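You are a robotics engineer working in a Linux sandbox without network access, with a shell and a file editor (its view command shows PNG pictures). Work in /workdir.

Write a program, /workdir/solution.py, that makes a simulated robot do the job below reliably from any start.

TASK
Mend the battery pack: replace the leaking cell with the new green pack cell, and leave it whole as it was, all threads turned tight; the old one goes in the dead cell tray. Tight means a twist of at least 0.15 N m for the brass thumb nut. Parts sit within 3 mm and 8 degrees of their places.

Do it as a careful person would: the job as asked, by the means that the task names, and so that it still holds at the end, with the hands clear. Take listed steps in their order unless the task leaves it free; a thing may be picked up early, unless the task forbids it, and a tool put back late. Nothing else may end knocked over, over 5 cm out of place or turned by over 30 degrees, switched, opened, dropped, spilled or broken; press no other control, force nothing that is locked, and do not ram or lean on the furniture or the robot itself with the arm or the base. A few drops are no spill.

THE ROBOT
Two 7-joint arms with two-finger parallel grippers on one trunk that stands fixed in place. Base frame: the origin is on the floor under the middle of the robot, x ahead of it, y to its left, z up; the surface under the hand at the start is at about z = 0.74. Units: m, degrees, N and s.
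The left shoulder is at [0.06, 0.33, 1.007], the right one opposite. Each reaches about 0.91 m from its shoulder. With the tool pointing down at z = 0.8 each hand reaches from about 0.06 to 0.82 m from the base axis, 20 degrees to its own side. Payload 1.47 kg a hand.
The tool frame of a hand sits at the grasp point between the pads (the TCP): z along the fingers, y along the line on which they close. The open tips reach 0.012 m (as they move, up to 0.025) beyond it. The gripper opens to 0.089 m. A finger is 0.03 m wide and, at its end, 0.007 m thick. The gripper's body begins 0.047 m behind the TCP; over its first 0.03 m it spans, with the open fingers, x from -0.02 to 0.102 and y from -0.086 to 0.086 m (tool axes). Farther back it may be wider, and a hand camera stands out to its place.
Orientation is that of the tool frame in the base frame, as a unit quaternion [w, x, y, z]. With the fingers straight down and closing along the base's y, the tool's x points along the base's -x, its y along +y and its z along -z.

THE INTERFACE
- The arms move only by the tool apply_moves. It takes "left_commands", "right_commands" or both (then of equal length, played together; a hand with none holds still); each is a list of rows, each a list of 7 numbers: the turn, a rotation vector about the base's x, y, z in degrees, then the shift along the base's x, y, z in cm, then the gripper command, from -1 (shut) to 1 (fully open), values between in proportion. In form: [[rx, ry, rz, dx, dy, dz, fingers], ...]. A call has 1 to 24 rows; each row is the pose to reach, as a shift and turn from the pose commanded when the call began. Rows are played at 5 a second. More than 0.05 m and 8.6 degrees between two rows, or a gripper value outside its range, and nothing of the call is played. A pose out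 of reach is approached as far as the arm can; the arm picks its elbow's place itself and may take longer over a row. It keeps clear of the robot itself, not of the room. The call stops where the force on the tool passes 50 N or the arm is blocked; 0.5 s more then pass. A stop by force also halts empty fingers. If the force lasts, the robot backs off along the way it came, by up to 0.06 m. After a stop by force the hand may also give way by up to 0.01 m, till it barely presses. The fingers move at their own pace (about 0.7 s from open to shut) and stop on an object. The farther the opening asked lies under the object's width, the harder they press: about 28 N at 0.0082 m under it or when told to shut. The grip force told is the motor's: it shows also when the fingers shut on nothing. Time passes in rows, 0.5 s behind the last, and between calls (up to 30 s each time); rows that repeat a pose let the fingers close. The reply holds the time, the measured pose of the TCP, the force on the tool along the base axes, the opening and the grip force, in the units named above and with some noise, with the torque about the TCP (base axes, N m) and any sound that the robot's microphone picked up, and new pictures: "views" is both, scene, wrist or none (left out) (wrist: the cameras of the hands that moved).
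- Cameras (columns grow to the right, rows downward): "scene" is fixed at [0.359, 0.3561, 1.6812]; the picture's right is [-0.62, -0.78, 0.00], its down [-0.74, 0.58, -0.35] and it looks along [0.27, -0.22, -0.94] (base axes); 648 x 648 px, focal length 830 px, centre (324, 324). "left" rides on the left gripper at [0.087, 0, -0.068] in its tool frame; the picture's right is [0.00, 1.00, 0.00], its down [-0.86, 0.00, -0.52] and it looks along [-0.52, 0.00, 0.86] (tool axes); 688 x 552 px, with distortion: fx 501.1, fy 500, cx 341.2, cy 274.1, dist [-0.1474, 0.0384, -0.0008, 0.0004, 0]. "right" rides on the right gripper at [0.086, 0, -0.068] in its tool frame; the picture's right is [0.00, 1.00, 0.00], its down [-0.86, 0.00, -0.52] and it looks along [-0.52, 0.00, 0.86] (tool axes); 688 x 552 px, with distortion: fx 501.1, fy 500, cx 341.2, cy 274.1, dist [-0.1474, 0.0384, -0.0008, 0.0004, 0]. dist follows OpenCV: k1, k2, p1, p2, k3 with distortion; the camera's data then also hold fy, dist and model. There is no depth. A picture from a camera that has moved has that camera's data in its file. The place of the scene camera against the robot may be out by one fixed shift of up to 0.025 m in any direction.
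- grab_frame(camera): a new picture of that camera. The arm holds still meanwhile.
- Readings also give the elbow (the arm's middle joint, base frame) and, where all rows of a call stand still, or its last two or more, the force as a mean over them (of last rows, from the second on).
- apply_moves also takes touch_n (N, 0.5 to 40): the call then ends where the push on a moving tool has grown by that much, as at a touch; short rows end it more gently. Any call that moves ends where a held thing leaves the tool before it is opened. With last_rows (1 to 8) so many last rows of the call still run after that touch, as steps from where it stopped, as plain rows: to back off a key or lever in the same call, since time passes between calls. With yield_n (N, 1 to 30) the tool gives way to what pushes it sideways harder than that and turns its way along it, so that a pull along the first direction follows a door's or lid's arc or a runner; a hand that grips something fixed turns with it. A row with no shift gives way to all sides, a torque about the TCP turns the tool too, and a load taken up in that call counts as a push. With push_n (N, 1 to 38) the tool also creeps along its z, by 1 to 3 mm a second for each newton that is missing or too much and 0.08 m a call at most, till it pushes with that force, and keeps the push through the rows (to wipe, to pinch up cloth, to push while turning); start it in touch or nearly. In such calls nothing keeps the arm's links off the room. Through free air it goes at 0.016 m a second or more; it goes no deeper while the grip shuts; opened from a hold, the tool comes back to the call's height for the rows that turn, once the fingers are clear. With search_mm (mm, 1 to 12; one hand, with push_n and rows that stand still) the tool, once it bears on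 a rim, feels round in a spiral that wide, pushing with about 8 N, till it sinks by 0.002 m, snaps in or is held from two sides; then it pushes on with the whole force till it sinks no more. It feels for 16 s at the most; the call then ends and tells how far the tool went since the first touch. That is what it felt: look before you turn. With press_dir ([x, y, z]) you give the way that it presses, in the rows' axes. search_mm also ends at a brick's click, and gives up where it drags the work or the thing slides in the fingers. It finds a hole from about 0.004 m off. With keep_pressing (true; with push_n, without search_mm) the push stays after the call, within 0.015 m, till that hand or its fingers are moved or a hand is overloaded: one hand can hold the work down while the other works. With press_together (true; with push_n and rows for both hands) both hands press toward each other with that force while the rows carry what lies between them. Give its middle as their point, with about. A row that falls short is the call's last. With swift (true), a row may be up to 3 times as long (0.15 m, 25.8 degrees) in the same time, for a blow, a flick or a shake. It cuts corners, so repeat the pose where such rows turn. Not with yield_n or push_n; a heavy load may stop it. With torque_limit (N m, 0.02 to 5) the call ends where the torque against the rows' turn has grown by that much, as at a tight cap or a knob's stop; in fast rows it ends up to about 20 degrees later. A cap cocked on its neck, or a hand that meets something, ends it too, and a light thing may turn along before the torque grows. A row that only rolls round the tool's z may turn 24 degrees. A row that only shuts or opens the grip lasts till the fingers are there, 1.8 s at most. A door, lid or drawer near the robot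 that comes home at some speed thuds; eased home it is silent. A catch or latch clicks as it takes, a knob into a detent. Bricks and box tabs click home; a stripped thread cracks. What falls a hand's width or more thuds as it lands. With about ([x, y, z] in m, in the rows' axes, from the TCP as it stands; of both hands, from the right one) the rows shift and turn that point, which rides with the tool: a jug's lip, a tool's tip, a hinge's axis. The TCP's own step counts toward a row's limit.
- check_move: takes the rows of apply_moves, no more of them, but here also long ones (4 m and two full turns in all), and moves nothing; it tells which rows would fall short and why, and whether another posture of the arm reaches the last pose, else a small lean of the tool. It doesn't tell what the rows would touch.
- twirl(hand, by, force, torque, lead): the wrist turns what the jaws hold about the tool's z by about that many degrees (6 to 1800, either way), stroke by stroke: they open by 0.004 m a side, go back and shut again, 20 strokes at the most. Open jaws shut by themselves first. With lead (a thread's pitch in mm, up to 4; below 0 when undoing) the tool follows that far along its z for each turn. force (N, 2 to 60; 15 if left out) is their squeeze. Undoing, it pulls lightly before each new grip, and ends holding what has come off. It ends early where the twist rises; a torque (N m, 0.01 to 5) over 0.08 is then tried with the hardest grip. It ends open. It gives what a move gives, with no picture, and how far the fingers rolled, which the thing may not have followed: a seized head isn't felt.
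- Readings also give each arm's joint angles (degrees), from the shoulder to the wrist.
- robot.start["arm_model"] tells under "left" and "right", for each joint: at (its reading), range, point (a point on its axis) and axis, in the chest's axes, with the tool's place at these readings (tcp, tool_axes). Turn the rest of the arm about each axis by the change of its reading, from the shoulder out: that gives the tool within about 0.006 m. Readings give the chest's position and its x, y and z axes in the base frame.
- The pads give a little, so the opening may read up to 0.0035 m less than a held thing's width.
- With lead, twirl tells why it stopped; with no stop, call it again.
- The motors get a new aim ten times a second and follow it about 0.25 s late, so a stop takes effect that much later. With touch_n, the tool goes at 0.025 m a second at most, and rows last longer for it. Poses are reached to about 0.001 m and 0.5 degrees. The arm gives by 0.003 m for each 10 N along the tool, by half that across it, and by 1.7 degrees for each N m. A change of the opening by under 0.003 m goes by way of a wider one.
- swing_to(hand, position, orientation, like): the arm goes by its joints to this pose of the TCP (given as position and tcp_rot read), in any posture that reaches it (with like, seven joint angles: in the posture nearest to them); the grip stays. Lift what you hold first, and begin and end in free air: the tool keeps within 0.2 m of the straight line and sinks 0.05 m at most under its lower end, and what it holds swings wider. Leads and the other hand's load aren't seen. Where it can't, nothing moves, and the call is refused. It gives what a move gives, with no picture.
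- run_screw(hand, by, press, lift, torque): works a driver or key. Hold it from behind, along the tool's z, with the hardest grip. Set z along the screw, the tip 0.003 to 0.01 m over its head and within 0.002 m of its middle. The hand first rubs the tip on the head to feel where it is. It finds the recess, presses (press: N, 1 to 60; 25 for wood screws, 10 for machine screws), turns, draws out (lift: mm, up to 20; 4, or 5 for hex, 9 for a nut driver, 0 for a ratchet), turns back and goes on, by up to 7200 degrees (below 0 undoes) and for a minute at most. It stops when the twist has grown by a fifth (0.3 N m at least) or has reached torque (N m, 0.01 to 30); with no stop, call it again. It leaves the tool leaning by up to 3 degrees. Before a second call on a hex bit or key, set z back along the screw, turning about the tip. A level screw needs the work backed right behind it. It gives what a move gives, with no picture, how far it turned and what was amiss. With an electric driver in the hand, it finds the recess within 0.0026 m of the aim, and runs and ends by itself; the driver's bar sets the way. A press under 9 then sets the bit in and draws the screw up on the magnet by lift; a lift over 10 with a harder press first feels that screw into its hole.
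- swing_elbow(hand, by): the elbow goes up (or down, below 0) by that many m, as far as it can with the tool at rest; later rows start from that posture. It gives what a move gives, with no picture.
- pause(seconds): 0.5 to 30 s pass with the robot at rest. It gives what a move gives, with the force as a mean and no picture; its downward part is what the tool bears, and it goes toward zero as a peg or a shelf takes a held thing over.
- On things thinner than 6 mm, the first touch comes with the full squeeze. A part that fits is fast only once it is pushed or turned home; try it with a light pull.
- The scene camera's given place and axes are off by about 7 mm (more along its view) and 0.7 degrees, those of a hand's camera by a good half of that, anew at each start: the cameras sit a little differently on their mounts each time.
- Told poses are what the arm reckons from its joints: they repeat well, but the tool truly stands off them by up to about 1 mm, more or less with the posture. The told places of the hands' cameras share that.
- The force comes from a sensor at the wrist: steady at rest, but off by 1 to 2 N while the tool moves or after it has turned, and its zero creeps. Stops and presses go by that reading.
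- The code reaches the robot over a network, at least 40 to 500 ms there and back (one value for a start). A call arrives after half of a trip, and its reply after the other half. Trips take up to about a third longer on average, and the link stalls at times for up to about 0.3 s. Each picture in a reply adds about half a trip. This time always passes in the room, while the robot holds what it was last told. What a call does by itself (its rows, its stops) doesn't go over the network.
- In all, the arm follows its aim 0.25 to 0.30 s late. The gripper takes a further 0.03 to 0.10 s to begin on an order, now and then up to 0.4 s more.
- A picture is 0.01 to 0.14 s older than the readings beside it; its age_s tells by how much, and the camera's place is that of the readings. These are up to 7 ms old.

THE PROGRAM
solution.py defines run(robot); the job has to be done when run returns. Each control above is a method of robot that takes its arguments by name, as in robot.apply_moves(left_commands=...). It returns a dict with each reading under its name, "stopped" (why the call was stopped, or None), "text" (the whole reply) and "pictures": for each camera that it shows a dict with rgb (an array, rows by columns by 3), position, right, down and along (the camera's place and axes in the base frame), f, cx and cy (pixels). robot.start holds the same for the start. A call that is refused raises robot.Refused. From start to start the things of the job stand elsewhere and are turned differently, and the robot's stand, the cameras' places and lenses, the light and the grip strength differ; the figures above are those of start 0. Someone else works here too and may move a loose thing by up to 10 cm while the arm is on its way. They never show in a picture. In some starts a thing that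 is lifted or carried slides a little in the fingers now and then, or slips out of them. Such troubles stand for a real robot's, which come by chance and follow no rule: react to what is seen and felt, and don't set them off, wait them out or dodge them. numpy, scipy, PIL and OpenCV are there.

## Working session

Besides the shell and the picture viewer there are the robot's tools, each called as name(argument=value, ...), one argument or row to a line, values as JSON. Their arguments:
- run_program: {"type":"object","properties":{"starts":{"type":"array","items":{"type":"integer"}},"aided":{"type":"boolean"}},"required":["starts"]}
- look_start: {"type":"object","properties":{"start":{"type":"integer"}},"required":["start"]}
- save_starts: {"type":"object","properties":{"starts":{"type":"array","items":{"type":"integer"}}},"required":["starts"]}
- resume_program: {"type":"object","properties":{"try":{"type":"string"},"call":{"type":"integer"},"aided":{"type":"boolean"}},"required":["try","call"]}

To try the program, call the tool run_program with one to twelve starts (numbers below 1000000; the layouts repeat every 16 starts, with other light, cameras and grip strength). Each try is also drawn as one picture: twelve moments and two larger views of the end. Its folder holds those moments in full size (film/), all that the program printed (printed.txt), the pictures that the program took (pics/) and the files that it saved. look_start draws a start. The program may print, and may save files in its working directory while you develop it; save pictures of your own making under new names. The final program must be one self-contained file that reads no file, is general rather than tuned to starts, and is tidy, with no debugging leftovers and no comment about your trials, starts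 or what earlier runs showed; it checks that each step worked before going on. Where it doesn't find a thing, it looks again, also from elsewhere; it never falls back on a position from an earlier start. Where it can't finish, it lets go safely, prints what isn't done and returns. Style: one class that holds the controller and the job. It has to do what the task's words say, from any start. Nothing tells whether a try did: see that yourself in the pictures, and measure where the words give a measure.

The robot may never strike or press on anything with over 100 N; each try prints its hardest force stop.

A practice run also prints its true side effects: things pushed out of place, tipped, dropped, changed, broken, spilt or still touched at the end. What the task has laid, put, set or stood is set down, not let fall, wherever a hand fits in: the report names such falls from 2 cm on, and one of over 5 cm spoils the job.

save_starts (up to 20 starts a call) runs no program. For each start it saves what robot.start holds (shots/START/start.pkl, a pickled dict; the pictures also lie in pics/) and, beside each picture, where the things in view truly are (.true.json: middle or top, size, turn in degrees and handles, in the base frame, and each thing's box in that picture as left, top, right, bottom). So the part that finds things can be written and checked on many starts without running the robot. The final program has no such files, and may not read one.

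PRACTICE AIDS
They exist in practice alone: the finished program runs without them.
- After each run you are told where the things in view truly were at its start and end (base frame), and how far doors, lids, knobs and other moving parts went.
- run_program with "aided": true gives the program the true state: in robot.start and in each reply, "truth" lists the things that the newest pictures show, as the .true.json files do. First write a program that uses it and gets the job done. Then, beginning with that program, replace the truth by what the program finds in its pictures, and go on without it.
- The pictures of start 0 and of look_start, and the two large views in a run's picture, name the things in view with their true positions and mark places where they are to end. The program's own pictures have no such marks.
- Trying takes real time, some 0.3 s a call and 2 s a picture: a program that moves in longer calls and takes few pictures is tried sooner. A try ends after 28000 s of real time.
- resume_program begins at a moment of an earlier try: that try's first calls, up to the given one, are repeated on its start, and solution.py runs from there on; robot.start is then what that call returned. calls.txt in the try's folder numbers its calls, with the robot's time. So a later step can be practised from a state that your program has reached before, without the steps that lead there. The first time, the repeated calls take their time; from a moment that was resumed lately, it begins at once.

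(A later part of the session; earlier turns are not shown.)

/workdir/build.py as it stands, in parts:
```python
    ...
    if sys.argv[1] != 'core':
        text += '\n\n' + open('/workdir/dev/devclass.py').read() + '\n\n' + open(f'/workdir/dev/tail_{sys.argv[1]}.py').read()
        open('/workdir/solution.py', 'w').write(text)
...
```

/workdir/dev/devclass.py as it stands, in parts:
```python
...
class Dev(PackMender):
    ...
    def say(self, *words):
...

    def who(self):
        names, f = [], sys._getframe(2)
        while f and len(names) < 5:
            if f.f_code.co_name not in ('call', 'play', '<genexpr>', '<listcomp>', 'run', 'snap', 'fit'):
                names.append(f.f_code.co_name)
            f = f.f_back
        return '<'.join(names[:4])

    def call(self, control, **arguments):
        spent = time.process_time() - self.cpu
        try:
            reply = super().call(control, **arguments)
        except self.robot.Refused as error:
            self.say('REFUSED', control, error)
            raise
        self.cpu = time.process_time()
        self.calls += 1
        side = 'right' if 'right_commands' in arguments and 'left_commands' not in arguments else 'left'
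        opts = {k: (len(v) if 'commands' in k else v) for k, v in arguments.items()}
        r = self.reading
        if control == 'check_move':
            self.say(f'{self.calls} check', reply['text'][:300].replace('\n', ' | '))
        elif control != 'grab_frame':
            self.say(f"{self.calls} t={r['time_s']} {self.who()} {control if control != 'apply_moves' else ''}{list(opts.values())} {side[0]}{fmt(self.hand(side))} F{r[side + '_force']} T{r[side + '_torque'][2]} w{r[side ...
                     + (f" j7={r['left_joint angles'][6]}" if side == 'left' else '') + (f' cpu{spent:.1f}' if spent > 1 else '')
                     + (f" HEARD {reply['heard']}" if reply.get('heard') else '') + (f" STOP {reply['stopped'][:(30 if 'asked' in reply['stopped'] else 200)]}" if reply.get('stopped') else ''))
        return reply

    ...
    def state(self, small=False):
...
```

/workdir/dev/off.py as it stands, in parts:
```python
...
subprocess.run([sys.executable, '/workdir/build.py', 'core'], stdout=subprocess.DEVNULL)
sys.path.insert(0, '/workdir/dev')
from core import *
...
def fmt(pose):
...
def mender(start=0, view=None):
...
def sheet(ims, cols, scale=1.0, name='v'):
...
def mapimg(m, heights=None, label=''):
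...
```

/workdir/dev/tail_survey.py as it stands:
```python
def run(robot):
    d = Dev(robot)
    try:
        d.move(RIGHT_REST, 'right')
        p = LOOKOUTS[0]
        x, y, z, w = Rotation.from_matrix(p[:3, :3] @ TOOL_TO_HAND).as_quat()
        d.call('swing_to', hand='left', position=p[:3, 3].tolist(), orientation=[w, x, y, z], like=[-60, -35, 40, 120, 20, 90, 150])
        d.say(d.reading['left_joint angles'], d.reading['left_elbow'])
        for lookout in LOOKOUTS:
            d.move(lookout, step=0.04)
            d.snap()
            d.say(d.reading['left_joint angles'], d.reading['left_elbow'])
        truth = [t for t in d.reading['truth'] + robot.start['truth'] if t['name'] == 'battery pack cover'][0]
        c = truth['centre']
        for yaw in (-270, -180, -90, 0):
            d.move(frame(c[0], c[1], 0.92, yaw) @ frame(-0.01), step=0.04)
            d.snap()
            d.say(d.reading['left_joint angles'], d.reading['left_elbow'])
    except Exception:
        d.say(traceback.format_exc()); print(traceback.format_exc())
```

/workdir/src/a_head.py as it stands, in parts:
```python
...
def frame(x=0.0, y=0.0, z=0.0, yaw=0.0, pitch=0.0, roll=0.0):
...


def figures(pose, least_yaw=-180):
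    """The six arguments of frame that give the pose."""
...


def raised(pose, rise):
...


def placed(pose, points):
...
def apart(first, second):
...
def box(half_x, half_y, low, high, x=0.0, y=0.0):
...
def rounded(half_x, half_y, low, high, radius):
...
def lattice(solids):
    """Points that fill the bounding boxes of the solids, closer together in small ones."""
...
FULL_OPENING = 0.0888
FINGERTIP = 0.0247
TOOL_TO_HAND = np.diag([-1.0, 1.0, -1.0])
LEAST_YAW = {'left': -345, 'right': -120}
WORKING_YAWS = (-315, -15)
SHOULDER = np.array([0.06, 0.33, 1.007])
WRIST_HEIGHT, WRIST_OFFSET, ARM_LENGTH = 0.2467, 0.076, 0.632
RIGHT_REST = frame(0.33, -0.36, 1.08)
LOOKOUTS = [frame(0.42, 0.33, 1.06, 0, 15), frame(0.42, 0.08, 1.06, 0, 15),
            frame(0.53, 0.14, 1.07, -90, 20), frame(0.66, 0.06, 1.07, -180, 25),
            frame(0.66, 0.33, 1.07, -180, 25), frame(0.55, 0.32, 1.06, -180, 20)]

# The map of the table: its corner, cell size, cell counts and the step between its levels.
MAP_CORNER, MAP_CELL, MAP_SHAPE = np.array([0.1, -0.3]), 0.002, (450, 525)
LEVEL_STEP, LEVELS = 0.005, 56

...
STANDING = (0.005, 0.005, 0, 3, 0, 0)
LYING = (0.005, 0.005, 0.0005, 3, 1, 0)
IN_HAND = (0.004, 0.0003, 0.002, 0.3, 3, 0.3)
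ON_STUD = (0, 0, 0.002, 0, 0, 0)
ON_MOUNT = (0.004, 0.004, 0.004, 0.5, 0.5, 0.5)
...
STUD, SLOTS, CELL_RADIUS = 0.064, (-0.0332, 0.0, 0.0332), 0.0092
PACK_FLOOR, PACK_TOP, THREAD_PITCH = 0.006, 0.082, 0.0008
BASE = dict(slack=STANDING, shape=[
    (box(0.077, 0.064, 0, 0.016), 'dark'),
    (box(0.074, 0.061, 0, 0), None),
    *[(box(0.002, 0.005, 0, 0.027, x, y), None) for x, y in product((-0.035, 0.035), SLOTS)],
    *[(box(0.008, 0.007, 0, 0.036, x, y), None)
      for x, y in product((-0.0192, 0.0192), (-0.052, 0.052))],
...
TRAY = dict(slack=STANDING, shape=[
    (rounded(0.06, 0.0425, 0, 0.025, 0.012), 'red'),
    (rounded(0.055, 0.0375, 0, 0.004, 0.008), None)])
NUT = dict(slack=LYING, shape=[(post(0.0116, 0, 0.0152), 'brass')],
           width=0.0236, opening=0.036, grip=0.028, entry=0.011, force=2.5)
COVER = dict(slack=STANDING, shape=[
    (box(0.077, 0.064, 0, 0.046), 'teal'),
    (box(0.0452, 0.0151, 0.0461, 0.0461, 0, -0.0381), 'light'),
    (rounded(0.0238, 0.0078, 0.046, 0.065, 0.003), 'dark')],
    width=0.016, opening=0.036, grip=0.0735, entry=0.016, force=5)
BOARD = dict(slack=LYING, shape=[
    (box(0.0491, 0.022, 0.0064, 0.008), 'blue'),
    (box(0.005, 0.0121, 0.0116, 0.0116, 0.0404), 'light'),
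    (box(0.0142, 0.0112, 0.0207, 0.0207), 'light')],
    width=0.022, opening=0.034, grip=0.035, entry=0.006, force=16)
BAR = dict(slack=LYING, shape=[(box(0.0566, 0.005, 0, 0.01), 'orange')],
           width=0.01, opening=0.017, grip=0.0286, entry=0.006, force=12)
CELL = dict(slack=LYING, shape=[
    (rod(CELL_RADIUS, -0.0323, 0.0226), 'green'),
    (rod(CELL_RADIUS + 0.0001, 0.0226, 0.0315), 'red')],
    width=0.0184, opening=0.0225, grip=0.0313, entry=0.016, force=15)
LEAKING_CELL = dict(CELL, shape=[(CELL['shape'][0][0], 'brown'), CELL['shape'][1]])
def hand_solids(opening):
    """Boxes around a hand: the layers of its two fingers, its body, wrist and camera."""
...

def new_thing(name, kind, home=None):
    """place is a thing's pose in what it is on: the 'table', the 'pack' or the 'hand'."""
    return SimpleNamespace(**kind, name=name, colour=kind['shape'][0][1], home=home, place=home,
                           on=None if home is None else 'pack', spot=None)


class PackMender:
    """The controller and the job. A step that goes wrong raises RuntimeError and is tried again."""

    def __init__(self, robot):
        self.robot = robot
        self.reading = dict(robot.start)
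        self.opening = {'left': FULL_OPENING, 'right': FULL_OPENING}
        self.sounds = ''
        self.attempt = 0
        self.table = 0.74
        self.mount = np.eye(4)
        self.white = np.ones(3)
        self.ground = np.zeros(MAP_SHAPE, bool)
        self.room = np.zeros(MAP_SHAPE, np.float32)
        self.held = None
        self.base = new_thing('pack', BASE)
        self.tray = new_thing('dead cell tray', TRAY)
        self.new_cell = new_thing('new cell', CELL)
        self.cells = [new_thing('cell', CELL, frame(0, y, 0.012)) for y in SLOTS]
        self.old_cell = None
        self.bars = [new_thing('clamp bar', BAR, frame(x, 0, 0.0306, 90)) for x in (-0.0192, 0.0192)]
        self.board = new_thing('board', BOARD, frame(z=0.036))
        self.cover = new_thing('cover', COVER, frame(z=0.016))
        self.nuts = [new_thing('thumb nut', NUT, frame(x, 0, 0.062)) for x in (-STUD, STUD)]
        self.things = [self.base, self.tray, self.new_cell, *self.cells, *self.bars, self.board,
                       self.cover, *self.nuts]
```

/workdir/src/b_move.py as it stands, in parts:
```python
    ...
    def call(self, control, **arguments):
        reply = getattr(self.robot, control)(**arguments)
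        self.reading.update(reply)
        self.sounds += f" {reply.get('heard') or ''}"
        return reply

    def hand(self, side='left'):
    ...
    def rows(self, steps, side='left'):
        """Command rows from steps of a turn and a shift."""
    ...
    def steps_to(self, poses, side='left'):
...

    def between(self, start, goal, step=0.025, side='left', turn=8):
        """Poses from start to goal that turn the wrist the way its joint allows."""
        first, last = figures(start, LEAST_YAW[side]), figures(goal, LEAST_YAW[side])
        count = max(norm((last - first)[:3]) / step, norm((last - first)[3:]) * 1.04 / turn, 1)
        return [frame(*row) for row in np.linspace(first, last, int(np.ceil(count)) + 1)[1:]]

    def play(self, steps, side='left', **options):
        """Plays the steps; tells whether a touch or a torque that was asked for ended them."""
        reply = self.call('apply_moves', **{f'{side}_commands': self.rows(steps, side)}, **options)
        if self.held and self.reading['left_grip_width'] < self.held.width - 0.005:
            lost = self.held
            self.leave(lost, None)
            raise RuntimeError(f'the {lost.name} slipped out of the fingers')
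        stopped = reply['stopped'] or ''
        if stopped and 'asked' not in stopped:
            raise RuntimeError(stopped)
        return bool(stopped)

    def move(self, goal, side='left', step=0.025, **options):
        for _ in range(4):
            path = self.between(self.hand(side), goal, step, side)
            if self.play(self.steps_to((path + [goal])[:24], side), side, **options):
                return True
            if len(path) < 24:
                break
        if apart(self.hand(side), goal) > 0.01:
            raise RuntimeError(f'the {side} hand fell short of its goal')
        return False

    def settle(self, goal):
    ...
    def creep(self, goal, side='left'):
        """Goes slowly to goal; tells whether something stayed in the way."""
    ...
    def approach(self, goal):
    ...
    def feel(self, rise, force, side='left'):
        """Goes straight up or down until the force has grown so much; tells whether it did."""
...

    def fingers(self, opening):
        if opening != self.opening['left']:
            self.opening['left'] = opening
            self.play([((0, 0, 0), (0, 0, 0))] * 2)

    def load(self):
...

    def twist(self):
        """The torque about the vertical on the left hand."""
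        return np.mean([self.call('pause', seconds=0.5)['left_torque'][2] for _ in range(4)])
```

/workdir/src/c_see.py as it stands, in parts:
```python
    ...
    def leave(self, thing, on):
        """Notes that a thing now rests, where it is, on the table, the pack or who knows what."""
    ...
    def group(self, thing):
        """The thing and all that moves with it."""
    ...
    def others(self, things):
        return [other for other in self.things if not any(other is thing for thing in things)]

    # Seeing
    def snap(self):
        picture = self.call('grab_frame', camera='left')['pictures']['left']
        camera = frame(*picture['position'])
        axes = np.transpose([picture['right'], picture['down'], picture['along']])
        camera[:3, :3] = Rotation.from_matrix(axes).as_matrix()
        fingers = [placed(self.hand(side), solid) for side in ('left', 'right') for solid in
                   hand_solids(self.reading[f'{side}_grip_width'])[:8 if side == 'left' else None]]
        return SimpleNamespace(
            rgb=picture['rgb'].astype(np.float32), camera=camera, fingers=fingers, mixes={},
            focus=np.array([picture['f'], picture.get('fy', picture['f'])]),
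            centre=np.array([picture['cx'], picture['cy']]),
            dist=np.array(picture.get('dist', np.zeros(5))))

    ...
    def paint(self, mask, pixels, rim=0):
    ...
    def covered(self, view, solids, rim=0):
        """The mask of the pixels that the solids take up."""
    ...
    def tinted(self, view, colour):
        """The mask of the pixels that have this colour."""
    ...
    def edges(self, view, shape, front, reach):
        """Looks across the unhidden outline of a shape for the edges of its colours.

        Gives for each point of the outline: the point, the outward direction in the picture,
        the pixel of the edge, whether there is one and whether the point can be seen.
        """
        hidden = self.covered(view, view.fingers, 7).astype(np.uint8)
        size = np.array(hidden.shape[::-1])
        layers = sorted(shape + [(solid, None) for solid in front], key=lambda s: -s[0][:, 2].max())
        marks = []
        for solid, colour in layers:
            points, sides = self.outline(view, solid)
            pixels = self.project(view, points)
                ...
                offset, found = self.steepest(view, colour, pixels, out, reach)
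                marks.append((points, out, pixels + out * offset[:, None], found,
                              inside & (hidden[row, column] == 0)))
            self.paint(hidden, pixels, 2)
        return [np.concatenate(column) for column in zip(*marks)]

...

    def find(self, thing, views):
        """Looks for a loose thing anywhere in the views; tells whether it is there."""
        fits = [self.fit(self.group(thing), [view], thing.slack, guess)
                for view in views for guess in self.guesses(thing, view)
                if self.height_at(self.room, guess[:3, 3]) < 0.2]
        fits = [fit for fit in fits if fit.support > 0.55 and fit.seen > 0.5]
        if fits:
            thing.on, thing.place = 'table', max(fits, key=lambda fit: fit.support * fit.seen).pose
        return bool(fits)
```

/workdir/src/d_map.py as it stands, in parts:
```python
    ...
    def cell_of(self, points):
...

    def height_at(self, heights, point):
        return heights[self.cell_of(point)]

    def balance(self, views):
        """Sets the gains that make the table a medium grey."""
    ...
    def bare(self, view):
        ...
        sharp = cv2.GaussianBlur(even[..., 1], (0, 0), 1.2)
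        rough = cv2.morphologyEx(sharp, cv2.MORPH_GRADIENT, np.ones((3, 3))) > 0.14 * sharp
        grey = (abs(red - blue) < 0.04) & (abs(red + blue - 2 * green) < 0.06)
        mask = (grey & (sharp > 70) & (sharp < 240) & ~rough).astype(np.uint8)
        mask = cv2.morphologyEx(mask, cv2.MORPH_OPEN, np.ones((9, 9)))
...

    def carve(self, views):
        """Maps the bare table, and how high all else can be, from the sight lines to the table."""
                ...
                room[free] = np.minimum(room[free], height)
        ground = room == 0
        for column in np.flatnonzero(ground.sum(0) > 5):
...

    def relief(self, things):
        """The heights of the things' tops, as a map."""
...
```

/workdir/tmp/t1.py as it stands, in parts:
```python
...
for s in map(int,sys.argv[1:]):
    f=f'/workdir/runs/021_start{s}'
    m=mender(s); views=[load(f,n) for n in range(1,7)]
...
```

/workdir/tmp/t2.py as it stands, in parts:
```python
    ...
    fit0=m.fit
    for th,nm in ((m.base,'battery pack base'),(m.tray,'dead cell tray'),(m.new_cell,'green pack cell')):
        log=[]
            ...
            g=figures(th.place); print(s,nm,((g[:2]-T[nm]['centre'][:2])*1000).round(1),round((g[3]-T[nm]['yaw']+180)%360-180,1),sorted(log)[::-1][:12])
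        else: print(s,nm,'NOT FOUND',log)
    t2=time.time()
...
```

View /workdir/tmp/v.png

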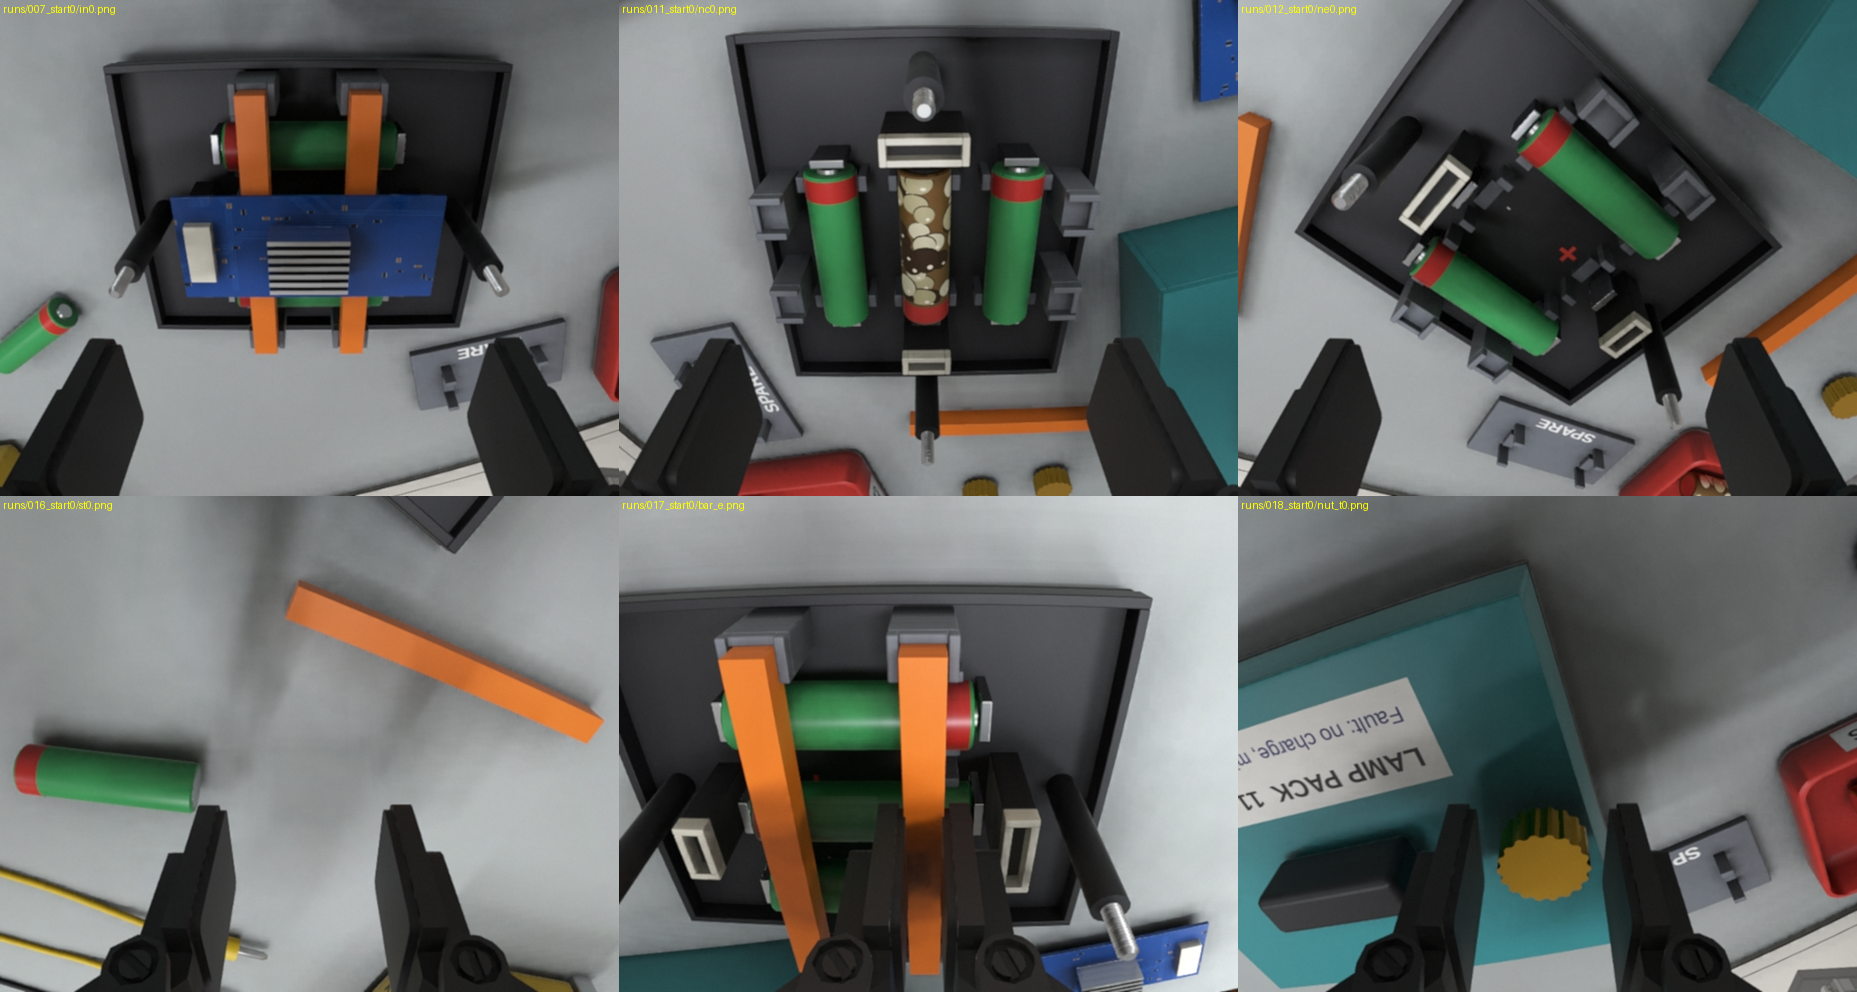

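```bash
cd /workdir; python - <<'E'
def sub(p, *pairs):
    s=open(p).read()
    for a,b in pairs:
        assert s.count(a)==1, (p,a,s.count(a))
        s=s.replace(a,b)
    open(p,'w').write(s)
sub('src/a_head.py',
("""LEAST_YAW = {'left': -345, 'right': -120}
WORKING_YAWS = (-315, -15)
SHOULDER = np.array([0.06, 0.33, 1.007])
""","""LEAST_YAW = {'left': -350, 'right': -120}
WORKING_YAWS = np.arange(-315, -44, 15)
LEFT_POSTURE = [-60, -35, 40, 120, 20, 90, 150]
SHOULDERS = {'left': np.array([0.06, 0.33, 1.007]), 'right': np.array([0.06, -0.33, 1.007])}
"""),
("""            frame(0.53, 0.14, 1.07, -90, 20), frame(0.66, 0.06, 1.07, -180, 25),
            frame(0.66, 0.33, 1.07, -180, 25), frame(0.55, 0.32, 1.06, -180, 20)]
""","""            frame(0.53, 0.14, 1.07, -90, 20), frame(0.53, 0.35, 1.06, -90, 35),
            frame(0.62, 0.33, 1.07, -180, 25), frame(0.74, 0.22, 1.07, -180, 27),
            frame(0.62, 0.08, 1.07, -180, 22)]
"""),
("LEVEL_STEP, LEVELS = 0.005, 56","LEVEL_STEP, LEVELS = 0.005, 64\nINSTRUMENT_HEIGHT, LEAFLET_HEIGHT, LEAFLET_SLOPE = 0.13, 0.27, 2.75"),
("PACK_FLOOR, PACK_TOP, THREAD_PITCH = 0.006, 0.082, 0.0008","PACK_FLOOR, PACK_TOP, TRAY_FLOOR = 0.006, 0.082, 0.004\nTHREAD_PITCH, THREAD_LENGTH, TIGHT = 0.0008, 0.005, 0.22"),
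("(rounded(0.055, 0.0375, 0, 0.004, 0.008), None)","(rounded(0.055, 0.0375, 0, TRAY_FLOOR, 0.008), None)"),
)
s=open('src/a_head.py').read()
s=s[:s.index("def new_thing(")]+'''def new_thing(name, kind, home=None):
    """place is a thing's pose in what it is on: the 'table', the 'pack' or the 'hand'."""
    return SimpleNamespace(**kind, name=name, colour=kind['shape'][0][1], home=home, place=home,
                           on=None if home is None else 'pack', lost=False)


def obstacle(solids, place):
    return SimpleNamespace(shape=[(solid, None) for solid in solids], place=place, on='table')


class PackMender:
    """The controller and the job. A step that goes wrong raises RuntimeError and is tried again."""

    def __init__(self, robot):
        self.robot = robot
        self.reading = dict(robot.start)
        self.opening = {'left': FULL_OPENING, 'right': FULL_OPENING}
        self.attempt = 0
        self.table = 0.74
        self.mount = np.eye(4)
        self.white = np.ones(3)
        self.ground = np.zeros(MAP_SHAPE, bool)
        self.room = np.zeros(MAP_SHAPE, np.float32)
        self.held = None
        self.right_hand = None
        self.base = new_thing('pack', BASE)
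        self.tray = new_thing('dead cell tray', TRAY)
        self.new_cell = new_thing('new cell', CELL)
        self.old_cell = new_thing('leaking cell', LEAKING_CELL)
        self.good_cells = [new_thing('cell', CELL) for _ in range(2)]
        self.bars = [new_thing('clamp bar', BAR, frame(x, 0, 0.0306, 90)) for x in (-0.0192, 0.0192)]
        self.board = new_thing('board', BOARD, frame(z=0.036))
        self.cover = new_thing('cover', COVER, frame(z=0.016))
        self.nuts = [new_thing('thumb nut', NUT, frame(x, 0, 0.062)) for x in (-STUD, STUD)]
        self.things = [self.base, self.tray, self.new_cell, self.old_cell, *self.good_cells,
                       *self.bars, self.board, self.cover, *self.nuts]
'''
s=s.replace("NUT = dict(slack=LYING, shape","NUT = dict(slack=LYING, clipped=False, shape").replace("COVER = dict(slack=STANDING, shape","COVER = dict(slack=STANDING, clipped=False, shape")
for k in ('BOARD','BAR','CELL'): s=s.replace(f"\n{k} = dict(slack=LYING, shape",f"\n{k} = dict(slack=LYING, clipped=True, shape")
open('src/a_head.py','w').write(s)

sub('src/b_move.py',
("""        self.sounds += f" {reply.get('heard') or ''}"\n""",""),
("""            lost = self.held
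            self.leave(lost, None)
            raise RuntimeError(f'the {lost.name} slipped out of the fingers')
        stopped = reply['stopped'] or ''
        if stopped and 'asked' not in stopped:
            raise RuntimeError(stopped)
        return bool(stopped)
""","""            thing = self.held
            self.leave(thing, None)
            thing.lost = True
            raise RuntimeError(f'the {thing.name} slipped out of the fingers')
        stopped = reply['stopped'] or ''
        lagged = 'blocked' in stopped and norm(reply[f'{side}_force']) < 6
        if stopped and 'asked' not in stopped and not lagged:
            raise RuntimeError(stopped)
        return 'asked' in stopped
"""),
("""        for _ in range(4):
            path = self.between(self.hand(side), goal, step, side)
            if self.play(self.steps_to((path + [goal])[:24], side), side, **options):
                return True
            if len(path) < 24:
                break
        if apart(self.hand(side), goal) > 0.01:
            raise RuntimeError(f'the {side} hand fell short of its goal')
        return False
""","""        \"\"\"Goes straight to goal; tells whether a touch that was asked for ended the move.\"\"\"
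        for turn in (8, 8, 5, 4, 4):
            path = self.between(self.hand(side), goal, step * turn / 8, side, turn)
            if self.play(self.steps_to((path + [goal])[:24], side), side, **options):
                return True
            miss = figures(inv(goal) @ self.hand(side))
            if norm(miss[:3]) < 0.004 and norm(miss[3:]) < 3:
                return False
        raise RuntimeError(f'the {side} hand fell short of its goal')

    def can_reach(self, **goals):
        \"\"\"Whether the left and the right hand can get to these goals together.\"\"\"
        commands = {}
        for side, goal in goals.items():
            first, last = (figures(pose, LEAST_YAW[side]) for pose in (self.hand(side), goal))
            path = [frame(*row) for row in np.linspace(first, last, 5)[1:]]
            commands[f'{side}_commands'] = self.rows(self.steps_to(path, side), side)
        return 'every row is in reach' in self.call('check_move', **commands)['text']
"""),
("step=0.025, side='left', turn=8):","step=0.03, side='left', turn=8):"),
("side='left', step=0.025, **options):","side='left', step=0.03, **options):"),
("""    def fingers(self, opening):
        if opening != self.opening['left']:
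            self.opening['left'] = opening
            self.play([((0, 0, 0), (0, 0, 0))] * 2)
""","""    def fingers(self, opening, side='left'):
        if opening != self.opening[side]:
            self.opening[side] = opening
            self.play([((0, 0, 0), (0, 0, 0))] * 2, side)
"""),
('''
    def twist(self):
        """The torque about the vertical on the left hand."""
        return np.mean([self.call('pause', seconds=0.5)['left_torque'][2] for _ in range(4)])
''',''),
)

sub('src/c_see.py',
("""        return [other for other in self.things if not any(other is thing for thing in things)]
""","""        everything = self.things + [self.right_hand] * bool(self.right_hand)
        return [other for other in everything if not any(other is thing for thing in things)]
"""),
("""        fingers = [placed(self.hand(side), solid) for side in ('left', 'right') for solid in
                   hand_solids(self.reading[f'{side}_grip_width'])[:8 if side == 'left' else None]]
""","""        fingers = [placed(self.hand(), solid)
                   for solid in hand_solids(self.reading['left_grip_width'])[:8]]
"""),
("""        size = np.array(hidden.shape[::-1])
        layers = sorted(shape + [(solid, None) for solid in front], key=lambda s: -s[0][:, 2].max())
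        marks = []
        for solid, colour in layers:
""","""        own, size = np.zeros_like(hidden), np.array(hidden.shape[::-1])
        layers = [(*part, own) for part in shape] + [(solid, None, hidden) for solid in front]
        marks = []
        for solid, colour, mask in sorted(layers, key=lambda layer: -layer[0][:, 2].max()):
"""),
("""                marks.append((points, out, pixels + out * offset[:, None], found,
                              inside & (hidden[row, column] == 0)))
            self.paint(hidden, pixels, 2)
""","""                mark = (points, out, pixels + out * offset[:, None], found,
                        inside & (hidden[row, column] == 0))
                marks.append([entry[own[row, column] == 0] for entry in mark])
            self.paint(mask, pixels, 2)
"""),
("""                if self.height_at(self.room, guess[:3, 3]) < 0.2]
        fits = [fit for fit in fits if fit.support > 0.55 and fit.seen > 0.5]
        if fits:
            thing.on, thing.place = 'table', max(fits, key=lambda fit: fit.support * fit.seen).pose
        return bool(fits)
""","""                if inland[self.cell_of(guess[:3, 3])] < thing.shape[0][0][:, 1].max() + 0.015]
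        fits = [fit for fit in fits if fit.support > least and fit.seen > 0.5]
        if fits:
            thing.on, thing.lost = 'table', False
            thing.place = max(fits, key=lambda fit: fit.support * (1 + fit.seen)).pose
        return bool(fits)
"""),
("""    def find(self, thing, views):
        \"\"\"Looks for a loose thing anywhere in the views; tells whether it is there.\"\"\"
""","""    def find(self, thing, views, least=0.55):
        \"\"\"Looks for a loose thing anywhere on the table in the views; tells whether it is there.\"\"\"
        inland = self.distances(self.ground)
"""),
)

sub('src/d_map.py',
("""    def height_at(self, heights, point):
        return heights[self.cell_of(point)]
""","""    def distances(self, mask):
        \"\"\"How far each cell of the map is from the mask.\"\"\"
        return cv2.distanceTransform((~mask).astype(np.uint8), cv2.DIST_L2, 3) * MAP_CELL
"""),
("np.ones((3, 3))) > 0\n\n    def carve","np.ones((5, 5))) > 0\n\n    def carve"),
)
s=open('src/d_map.py').read()
a=s.index("        ground = room == 0"); b=s.index("    def relief")
s=s[:a]+'''        ground = cv2.morphologyEx((room == 0).astype(np.uint8), cv2.MORPH_OPEN, np.ones((2, 2))) > 0
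        columns = np.flatnonzero(ground.sum(0) > 5)
        if not len(columns):
            raise RuntimeError('the table is not to be seen')
        for column in columns:
            room[:np.argmax(ground[:, column]), column] = 0
        # Left of the table is a wall. Elsewhere only the leaflet, which leans back, is taller
        # than the instruments.
        room[:, :columns[0]] = INSTRUMENT_HEIGHT
        slope = room.copy()
        for row in range(1, len(room)):
            slope[row] = np.minimum(slope[row], slope[row - 1] + 3 * MAP_CELL * LEAFLET_SLOPE)
        limit = np.clip(slope, INSTRUMENT_HEIGHT, LEAFLET_HEIGHT)
        room[:, :columns[-1] + 1] = np.minimum(room, limit)[:, :columns[-1] + 1]
        self.ground, self.room = (np.kron(coarse, np.ones((3, 3), coarse.dtype))
                                  for coarse in (ground, room))
        taken = self.distances(self.relief(self.things) > 0)
        self.ground |= taken == 0
        self.room[taken < 0.012] = 0

'''+s[b:]
open('src/d_map.py','w').write(s)
E
cat > src/e_plan.py <<'E'
    # Planning

    def field(self, things):
        """For each level over the map, how far it is to the things or to anything else there."""
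        heights = np.maximum(self.room, self.relief(things))
        levels = [self.distances(heights > 0)]
        for level in range(1, LEVELS):
            levels.append(np.minimum(self.distances(heights > level * LEVEL_STEP),
                                     levels[-1] + 0.8 * LEVEL_STEP))
        return np.array(levels)

    def clearance(self, field, poses, points):
        """How far the points stay clear at each pose; below zero the more of them run in."""
        results = [np.zeros(0)]
        for chunk in np.array_split(np.reshape(poses, (-1, 4, 4)), len(poses) // 400 + 1):
            world = chunk[:, None, :3, 3] + points @ chunk[:, :3, :3].transpose(0, 2, 1)
            level = np.clip((world[..., 2] - self.table) // LEVEL_STEP, 0, len(field) - 1)
            gaps = field[(level.astype(int), *self.cell_of(world))]
            results.append(gaps.min(1) - 0.2 * (gaps == 0).mean(1))
        return np.concatenate(results)

    def reach(self, poses, side='left'):
        """How much farther the arm could stretch at each pose."""
        axis = poses[:, :3, 2]
        gap = SHOULDERS[side] - poses[:, :3, 3] - WRIST_HEIGHT * axis
        across = norm(np.cross(gap, axis), axis=1) - WRIST_OFFSET
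        return ARM_LENGTH - np.hypot(across, (gap * axis).sum(1))

    def merit(self, field, poses, points, enough=0.015):
        """Rates poses of the left hand by their clearance, reach, lean and the wrist's ease."""
        poses = np.array(poses)
        yaw = np.degrees(np.arctan2(poses[:, 1, 0], poses[:, 0, 0]))
        yaw = (yaw - LEAST_YAW['left']) % 360 + LEAST_YAW['left']
        strain = abs(yaw - np.clip(yaw, WORKING_YAWS[0], WORKING_YAWS[-1]))
        spare = np.minimum(self.clearance(field, poses, points), self.reach(poses))
        return np.minimum(spare, enough) - 5e-5 * strain - 0.01 * norm(poses[:, :2, 2], axis=1)

    def body(self, opening, load=None):
        """Points of the hand, and of a thing with the given pose in it."""
        points = [lattice(hand_solids(opening))]
        if load:
            thing, place = load
            points.append(placed(place, lattice([solid for solid, _ in thing.shape])))
        return np.vstack(points)

    def choose(self, poses, merits):
        """The best pose that the left hand can get to, passing over those of earlier attempts."""
        order = np.argsort(-merits)[:12]
        good = np.sum(merits[order] >= min(merits.max() - 0.004, 0.004))
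        for index in np.roll(order, -(self.attempt // 2 % good)):
            if self.can_reach(left=poses[index]):
                return poses[index]
        return poses[order[0]]

    def travel(self, goal):
        """Takes the left hand up, over and down to goal by a short way that is clear."""
        start = self.hand()
        if norm((goal - start)[:2, 3]) < 0.006 and norm((goal - start)[:3, :3]) < 0.1:
            self.move(goal)
            return
        field = self.field(self.others([self.held]))
        points = self.body(self.reading['left_grip_width'], self.held and (self.held, self.held.place))
        routes = []
        for height in (0.07, 0.11, 0.15, 0.2, 0.26, 0.33):
            first, last = (raised(pose, max(self.table + height - pose[2, 3], 0))
                           for pose in (start, goal))
            middle = (first + last)[:3, 3] / 2
            for spot in (None, first[:3, 3], last[:3, 3], middle, (0.48, 0.22, middle[2])):
                turning = [] if spot is None else [frame(*spot, *figures(pose)[3:])
                                                   for pose in (first, last)]
                stops = [first, *turning, last]
                path = np.array([pose for leg in zip(stops, stops[1:])
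                                 for pose in self.between(*leg, step=0.02)])
                spare = min(self.clearance(field, path, points).min(), self.reach(path).min() + 0.01)
                cost = 2e-5 * len(path) + 0.003 * height
                routes.append((min(spare, 0.02) - cost, stops))
        for stop in max(routes, key=lambda route: route[0])[1] + [goal]:
            if norm(stop - self.hand()) > 0.015 or stop is goal:
                self.move(stop)

    def viewpoint(self, place, height, yaws=WORKING_YAWS):
        """A clear pose of the left hand, that high over the table, with the place in view."""
        poses = [frame(*place[:2, 3], self.table + height, yaw, lean) @ frame(0.05 - 0.35 * height)
                 for yaw in yaws for lean in (0, 20)]
        turns = np.array([abs(self.yaw(pose) - self.yaw(self.hand())) for pose in poses])
        merits = self.merit(self.field(self.others([self.held])), poses, self.body(0.04), 0.03)
        return poses[np.argmax(merits - 1e-5 * turns)]

    def grasp(self, thing, fitting=False):
        """The hand's pose on a thing, in the thing's axes; with fitting, good for its place too."""
        yaws = range(0, 360, 30) if thing.colour == 'brass' else (0, 180)
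        leans = (0, -10, 10, -20, 20) if thing.on == 'table' and thing.width == CELL['width'] else (0,)
        grasps = np.array([frame(0, 0, thing.grip - FINGERTIP, yaw, lean) @ frame(z=FINGERTIP)
                           for yaw, lean in product(yaws, leans)])
        poses, points = self.pose(thing) @ grasps, self.body(thing.opening)
        ignored = self.group(self.base if thing.on == 'pack' else thing)
        merits = self.merit(self.field(self.others(ignored)), poses, points)
        if fitting:
            around = self.field(self.others([thing, *self.group(self.base)]))
            merits += self.merit(around, self.base.place @ thing.home @ grasps, points)
        turns = np.array([abs(self.yaw(pose) - self.yaw(self.hand())) for pose in poses])
        return inv(self.pose(thing)) @ self.choose(poses, merits - 2e-6 * turns)

    def stances(self):
        """Poses of the right hand with its fingertips in a corner of the open pack, best first."""
        corners = [(x * sign_x, y * sign_y, PACK_FLOOR) for x, y, sign_x, sign_y
                   in product((0.05, 0.056), (0.031, 0.038), (-1, 1), (-1, 1))]
        poses = np.array([
            frame(*tip, azimuth + 180 - 90 * side, 0, lean * side) @ frame(z=FINGERTIP)
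            for tip, azimuth, lean, side in product(
                placed(self.base.place, np.array(corners)), range(-180, -74, 15), (35, 42, 50), (1, -1))])
        lids = [thing for thing in (self.cover, *self.nuts) if thing.on == 'pack']
        field, points = self.field(self.others([*lids, self.right_hand])), self.body(0)
        high = points[points[:, 2] > 0.02]
        tips = self.clearance(field, poses, points)
        rest = np.minimum(*(self.clearance(field, poses @ frame(z=back), high) for back in (0, 0.07)))
        left = cKDTree(np.vstack([
            placed(self.base.place @ part.home @ frame(z=part.grip), lattice(hand_solids(part.opening)[:-1]))
            for part in (self.board, *self.bars)]))
        merits = 2 * np.minimum(tips, 0.004) + np.minimum(rest, 0.012) + np.minimum(
            self.reach(poses, 'right'), 0.02)
        best = np.argsort(-merits)[:200]
        gaps = np.array([left.query(placed(poses[index], high[::3]))[0].min() for index in best])
        return poses[best[np.argsort(-merits[best] - 0.3 * np.minimum(gaps, 0.04))]]

    def parking(self, thing):
        """Poses of the hand that set the thing down on free table, and their merits."""
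        things = self.others([thing]) + [obstacle([box(0.055, 0.04, 0, 0.04)], self.pose(self.new_cell))]
        if self.old_cell.on in (None, 'pack') and not self.right_hand:
            things.append(obstacle(hand_solids(0), self.stances()[0]))
        if self.cover.on == 'pack' and thing is not self.cover and self.new_cell.on != 'pack':
            poses, merits = self.parking(self.cover)
            things.append(obstacle([box(0.085, 0.072, 0, 0.07)], poses[np.argmax(merits)]))
        in_hand = thing.place if thing is self.held else frame(z=-thing.grip)
        footprint = lattice([thing.shape[0][0] * (1, 1, 0)])
        free = self.distances(~self.ground | (self.relief(things) > 0))
        places = MAP_CORNER + MAP_CELL * (5 * np.argwhere(free[::5, ::5] > footprint[:, 1].max()) + 0.5)
        places = places[(places[:, 0] > 0.3) & (places[:, 1] > self.base.place[1, 3] - 0.2)]
        spots = np.repeat([frame(z=self.table, yaw=yaw) for yaw in range(0, 360, 15)], len(places), 0)
        spots[:, :2, 3] = np.tile(places, (24, 1))
        offset = spots[:, :2, 3] - self.base.place[:2, 3]
        bother = 0.03 * norm(offset, axis=1) + 0.03 * np.maximum(-offset[:, 1], 0)
        margins = np.minimum(self.clearance(free[None], spots, footprint), 0.02) - bother
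        best = np.argsort(-margins)[:1500]
        poses = spots[best] @ inv(in_hand)
        merits = self.merit(self.field(things), poses, self.body(thing.opening + 0.01), 0.02)
        turns = abs(np.array([self.yaw(pose) for pose in poses]) - self.yaw(self.hand()))
        return poses, merits + margins[best] - 5e-6 * turns

    def sweep(self, nut):
        """The widest range of yaws through which the hand can turn on a nut."""
        centre = (self.base.place @ nut.home @ frame(z=nut.grip))[:3, 3]
        merits = self.merit(self.field(self.others([nut, *self.group(self.base)])),
                            [frame(*centre, yaw) for yaw in WORKING_YAWS], self.body(nut.opening))
        clear = merits >= min(0.008, np.median(merits))
        runs = np.split(WORKING_YAWS[clear], np.flatnonzero(np.diff(np.flatnonzero(clear)) > 1) + 1)
        widest = max(runs, key=len)
        if len(widest) < 4:
            raise RuntimeError('there is no room to turn the thumb nut')
        return float(widest[0]), float(widest[-1])
E
cat > src/f_job.py <<'E'
    # Keeping track

    def look(self, thing, view=None):
        """Measures a loose thing anew; tells how far from its last place it now is."""
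        before, view = thing.place, view or self.snap()
        fit = self.fit(self.group(thing), [view], thing.slack)
        if fit.support > 0.5:
            thing.place = fit.pose
        elif not self.find(thing, [view]):
            thing.lost = True
            raise RuntimeError(f'the {thing.name} is not where it was')
        return apart(before, thing.place)

    def search(self, thing):
        """Looks for a thing from over its last place, then from all the lookouts."""
        self.fingers(0.06)
        nearby = [] if thing.place is None else [
            partial(self.viewpoint, thing.place, height, yaws)
            for height, yaws in ((0.2, WORKING_YAWS[:9]), (0.25, WORKING_YAWS[9:]))]
        for lookout in nearby + [partial(raised, pose, 0) for pose in LOOKOUTS]:
            self.travel(lookout())
            if self.find(thing, [self.snap()]):
                return
        raise RuntimeError(f'the {thing.name} is nowhere to be seen')

    def gauge(self, view):
        """Measures how the held thing sits in the fingers."""
        fit = self.fit([self.held], [view], IN_HAND)
        if fit.support > 0.4:
            self.held.place = inv(self.hand()) @ fit.pose

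    def gap(self, part):
        """How far a part is above its place in the pack."""
        return (inv(self.base.place @ part.home) @ self.pose(part))[2, 3]

    def share(self, view, solid, mask):
        """How much of a solid's picture lies in the mask."""
        inside = self.covered(view, [solid]) & ~self.covered(view, view.fingers, 7)
        return (inside & mask).sum() / max(inside.sum(), 1)

    # Handling

    def reach_for(self, thing, fitting=False):
        """Brings the open fingers round a thing, following it if it has moved."""
        loose = self.base if thing.on == 'pack' else thing
        self.fingers(thing.opening + 0.01 * (loose is thing))
        grasp = self.grasp(thing, fitting)
        for _ in range(5):
            self.travel(raised(self.pose(thing) @ grasp, 0.065))
            moved = self.look(loose)
            if moved < 0.015:
                self.settle(raised(self.pose(thing) @ grasp, 0.065))
                touched = self.creep(self.pose(thing) @ grasp)
                moved = self.look(loose)
                if moved < 0.003:
                    if touched:
                        raise RuntimeError(f'something is in the way of the {thing.name}')
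                    self.settle(self.pose(thing) @ grasp)
                    return
                self.move(raised(self.hand(), 0.065))
            if moved > 0.015:
                grasp = self.grasp(thing, fitting)
        raise RuntimeError(f'the {thing.name} keeps moving')

    def grip(self, thing):
        self.fingers(0)
        if abs(self.reading['left_grip_width'] - thing.width) > 0.004:
            self.fingers(thing.opening)
            raise RuntimeError(f'the fingers missed the {thing.name}')

    def take(self, thing):
        """Notes that the gripped thing now goes with the hand, square between the fingers."""
        x, _, z, yaw, pitch, _ = figures(inv(self.hand()) @ self.pose(thing))
        thing.on, thing.place = 'hand', frame(x, 0, z, 180 * round(yaw / 180), pitch)
        self.held = thing

    def release(self, on):
        thing = self.held
        self.leave(thing, on)
        self.fingers(thing.opening)

    def pick_up(self, thing, fitting=False):
        self.reach_for(thing, fitting)
        self.grip(thing)
        self.take(thing)
        self.move(raised(self.hand(), 0.03), step=0.01)

    def set_down(self, goal):
        """Lowers the held thing until it rests, with the hand at goal, and lets go."""
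        thing = self.held
        self.travel(raised(goal, 0.035))
        self.approach(raised(goal, 0.008))
        if not self.feel(-0.018, 2.5):
            raise RuntimeError(f'the {thing.name} found nothing to rest on')
        self.release('table')
        self.move(raised(self.hand(), 0.04), step=0.015)

    def park(self):
        thing = self.held
        self.gauge(self.snap())
        goal = self.choose(*self.parking(thing))
        spot = figures(goal @ thing.place)[:4]
        self.set_down(goal)
        thing.place = frame(*spot)

    def hold_down(self, part):
        """Has the right hand press on the pack's floor, out of the way of the part's grasp."""
        def grasp():
            return self.pose(part) @ self.grasp(part)

        if self.right_hand and self.can_reach(left=grasp()):
            return
        self.let_up()
        self.travel(self.viewpoint(self.base.place, 0.2))
        self.look(self.base)
        for stance in self.stances()[self.attempt::4][:15]:
            self.right_hand = obstacle(hand_solids(0), stance)
            if self.can_reach(left=grasp(), right=stance):
                break
        else:
            self.right_hand = None
            raise RuntimeError('the right hand cannot get at the pack')
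        self.opening['right'] = 0
        behind = raised(stance @ frame(z=0.13), 0.03)
        for stop in (raised(behind, 0.1), behind, raised(stance @ frame(z=0.02), 0.03)):
            self.move(stop, 'right')
        if self.creep(raised(stance, 0.012), 'right') or not self.feel(-0.018, 3, 'right'):
            self.let_up()
            raise RuntimeError("the right hand missed the pack's floor")
        self.play([((0, 0, 0), (0, 0, 0))] * 6, 'right',
                  push_n=30, press_dir=[0, 0, -1], keep_pressing=True)

    def let_up(self):
        if self.right_hand:
            stance = self.right_hand.place
            behind = raised(stance @ frame(z=0.13), 0.04)
            self.move(raised(stance @ frame(z=0.01), 0.04), 'right', step=0.01)
            for stop in (behind, raised(behind, 0.1), RIGHT_REST):
                self.move(stop, 'right')
            self.right_hand = None

    def lift_off(self, part):
        """Draws the gripped part up out of the pack."""
        start, load = self.hand(), self.load()
        self.take(part)
        if self.feel(0.02, 20) or self.load() - load > 2.5:
            self.creep(start)
            self.release('pack')
            raise RuntimeError(f'the {part.name} does not come off')
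        self.move(raised(self.hand(), PACK_TOP + 0.012 - part.home[2, 3] - self.gap(part)), step=0.012)

    def seat(self, part):
        """Brings the held part down on its place in the pack and pushes it home."""
        slack = THREAD_LENGTH + 0.002 if part.colour == 'brass' else 0.002
        for nudge in ((0, 0), (0, 0), (0.0015, 0), (-0.0015, 0), (0, 0.0015), (0, -0.0015)):
            home = frame(*nudge) @ part.home

            def goal(rise):
                return raised(self.base.place @ home @ inv(part.place), rise)

            high, low = PACK_TOP + 0.012 - home[2, 3], part.entry + 0.003
            self.travel(goal(high))
            self.aim(part)
            self.settle(goal(high))
            if not self.creep(goal(low)):
                self.aim(part)
                self.settle(goal(low))
                self.feel(-low - 0.003 - part.force / 1500, part.force)
                if self.gap(part) < slack:
                    return
            self.move(raised(self.hand(), high - self.gap(part)), step=0.008)
        raise RuntimeError(f'the {part.name} does not go into its place')

    def aim(self, part):
        """Measures the held part and, unless that hides it, the pack."""
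        view = self.snap()
        self.gauge(view)
        if part is not self.cover:
            self.look(self.base, view)

    def touch_top(self, part, force):
        """Presses on a part with the shut fingertips; gives the height of its top over the due one."""
        top = part.home @ frame(z=max(solid[:, 2].max() for solid, _ in part.shape) + FINGERTIP)
        goal = frame(*(self.base.place @ top)[:3, 3], self.yaw(self.hand()))
        self.move(raised(goal, 0.012))
        self.fingers(0)
        if not self.feel(-0.02 - force / 1500, force):
            raise RuntimeError(f'the {part.name} is not to be felt')
        height = (self.hand() - goal)[2, 3]
        self.move(raised(goal, 0.02), step=0.01)
        return height

    def grip_nut(self, nut, yaw):
        """Turns the open hand back to yaw round a nut on its stud, centres it and grips."""
        self.fingers(nut.opening)
        self.roll(yaw - self.yaw(self.hand()))
        if self.look(self.base) > 0.005:
            raise RuntimeError('the pack has shifted')
        self.settle(frame(*self.pose(nut)[:3, 3], yaw) @ frame(z=nut.grip))
        self.grip(nut)

    def unscrew(self, nut):
        """Turns a nut off its stud and ends holding it."""
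        self.reach_for(nut)
        low, high = self.sweep(nut)
        lead = (high - low) / 360 * THREAD_PITCH
        for _ in range(int(2 * THREAD_LENGTH / lead)):
            self.grip_nut(nut, low)
            rise = min(lead, THREAD_LENGTH - self.gap(nut))
            self.roll(high - low, rise)
            nut.place = raised(nut.place, rise)
            if self.gap(nut) > THREAD_LENGTH - 1e-5:
                start, load = self.hand(), self.load()
                if not self.feel(0.004, 2) and self.load() - load < 1:
                    return
                self.settle(start)
        raise RuntimeError('the thumb nut does not come loose')

    def screw(self, nut):
        """Turns a nut that stands on its stud down to the cover."""
        low, high = self.sweep(nut)
        lead = (high - low) / 360 * THREAD_PITCH
        for _ in range(int(2 * THREAD_LENGTH / lead)):
            self.grip_nut(nut, high)
            seated = self.roll(low - high, -lead - 0.0007, torque_limit=0.08)
            self.fingers(nut.opening)
            fit = self.fit([nut], [self.snap()], ON_STUD)
            nut.place = inv(self.base.place) @ fit.pose
            if seated and self.gap(nut) < 0.0012:
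                return
        raise RuntimeError('the thumb nut does not run down its thread')

    def tighten(self, nut):
        low, high = self.sweep(nut)
        for _ in range(6):
            self.grip_nut(nut, min((low + high) / 2 + 15, high))
            before = self.base.place
            reply = self.call('twirl', hand='left', by=30, force=60, torque=TIGHT,
                              lead=THREAD_PITCH * 1000)
            self.opening['left'] = self.reading['left_grip_width']
            self.fingers(nut.opening)
            self.look(self.base)
            if abs(figures(inv(before) @ self.base.place)[3]) > 8:
                raise RuntimeError('the pack turns with the thumb nut')
            if 'torque asked' in (reply['stopped'] or ''):
                return
        raise RuntimeError('the thumb nut does not get tight')

    # The steps of the job

    def survey(self):
        """Maps the table, finds the things and learns how the camera sits on the hand."""
        self.move(RIGHT_REST, 'right')
        lookouts = [frame(0.02 * np.sin(2 * self.attempt), -0.01 * self.attempt) @ pose for pose in LOOKOUTS]
        self.move(raised(self.hand(), max(lookouts[0][2, 3] - self.hand()[2, 3], 0)))
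        x, y, z, w = Rotation.from_matrix(lookouts[0][:3, :3] @ TOOL_TO_HAND).as_quat()
        self.call('swing_to', hand='left', position=lookouts[0][:3, 3].tolist(),
                  orientation=[float(w), float(x), float(y), float(z)], like=LEFT_POSTURE)
        self.fingers(FULL_OPENING)
        views = []
        for lookout in lookouts:
            self.move(lookout)
            views.append(self.snap())
        self.balance(views)
        self.base.on, self.base.place = 'table', frame(z=-1)
        self.carve(views)
        if not self.find(self.base, views, 0.4):
            raise RuntimeError('the pack is nowhere to be seen')
        self.carve(views)
        near = []
        for yaws in np.array_split(WORKING_YAWS, 3):
            self.travel(self.viewpoint(self.base.place, 0.17, [yaws[len(yaws) // 2]]))
            near.append(self.snap())
        self.calibrate(near, views)
        self.travel(raised(self.pose(self.cover) @ self.grasp(self.cover), 0.05))
        self.table += self.touch_top(self.cover, 2.5)
        self.base.place[2, 3] = self.table
        self.calibrate(near, views)
        self.carve(views + near)
        for thing in (self.tray, self.new_cell):
            if not self.find(thing, views + near):
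                self.search(thing)
        self.carve(views + near)

    def calibrate(self, near, far):
        """Fits the pack's place and the camera's mount to several views at once."""
        for views in (near, near + far):
            fit = self.fit(self.group(self.base), views, STANDING, mount_slack=ON_MOUNT)
            self.base.place = fit.pose
        if fit.support < 0.6:
            self.mount = np.eye(4)
            raise RuntimeError('the views of the pack do not agree')

    def remove(self, part):
        """Takes a part out of the pack and ends holding it."""
        if part.clipped:
            self.hold_down(part)
        if part.colour == 'brass':
            self.unscrew(part)
        else:
            self.reach_for(part)
            self.grip(part)
        self.lift_off(part)

    def take_off(self, part):
        if part.on == 'pack':
            self.remove(part)
            self.park()

    def inspect_cells(self):
        """Finds which cell leaks and which way round each one lies, by its red band."""
        self.fingers(0.06)
        self.travel(self.viewpoint(self.base.place, 0.14 + 0.01 * self.attempt))
        view = self.snap()
        self.look(self.base, view)
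        (body, _), (band, _) = CELL['shape']
        slots = []
        for y in SLOTS:
            homes = [frame(0, y, 0.012, yaw) for yaw in (0, 180)]
            red = [self.share(view, placed(self.base.place @ home, band), self.tinted(view, 'red'))
                   for home in homes]
            home = homes[np.argmax(red)]
            green = self.share(view, placed(self.base.place @ home, body), self.tinted(view, 'green'))
            slots.append((green, abs(red[0] - red[1]), home))
        slots.sort(key=lambda slot: slot[0])
        if slots[0][0] > slots[1][0] / 2 or slots[0][1] < 0.1:
            raise RuntimeError('the leaking cell cannot be told from the others')
        for cell, (_, _, home) in zip((self.old_cell, *self.good_cells), slots):
            cell.on, cell.home, cell.place = 'pack', home, home
        self.new_cell.home = self.old_cell.home

    def discard(self, cell):
        """Lays the cell in the tray."""
        if cell.on == 'pack':
            self.remove(cell)
        elif not self.in_tray(cell):
            self.pick_up(cell)
        if self.held:
            self.travel(self.viewpoint(self.tray.place, 0.15))
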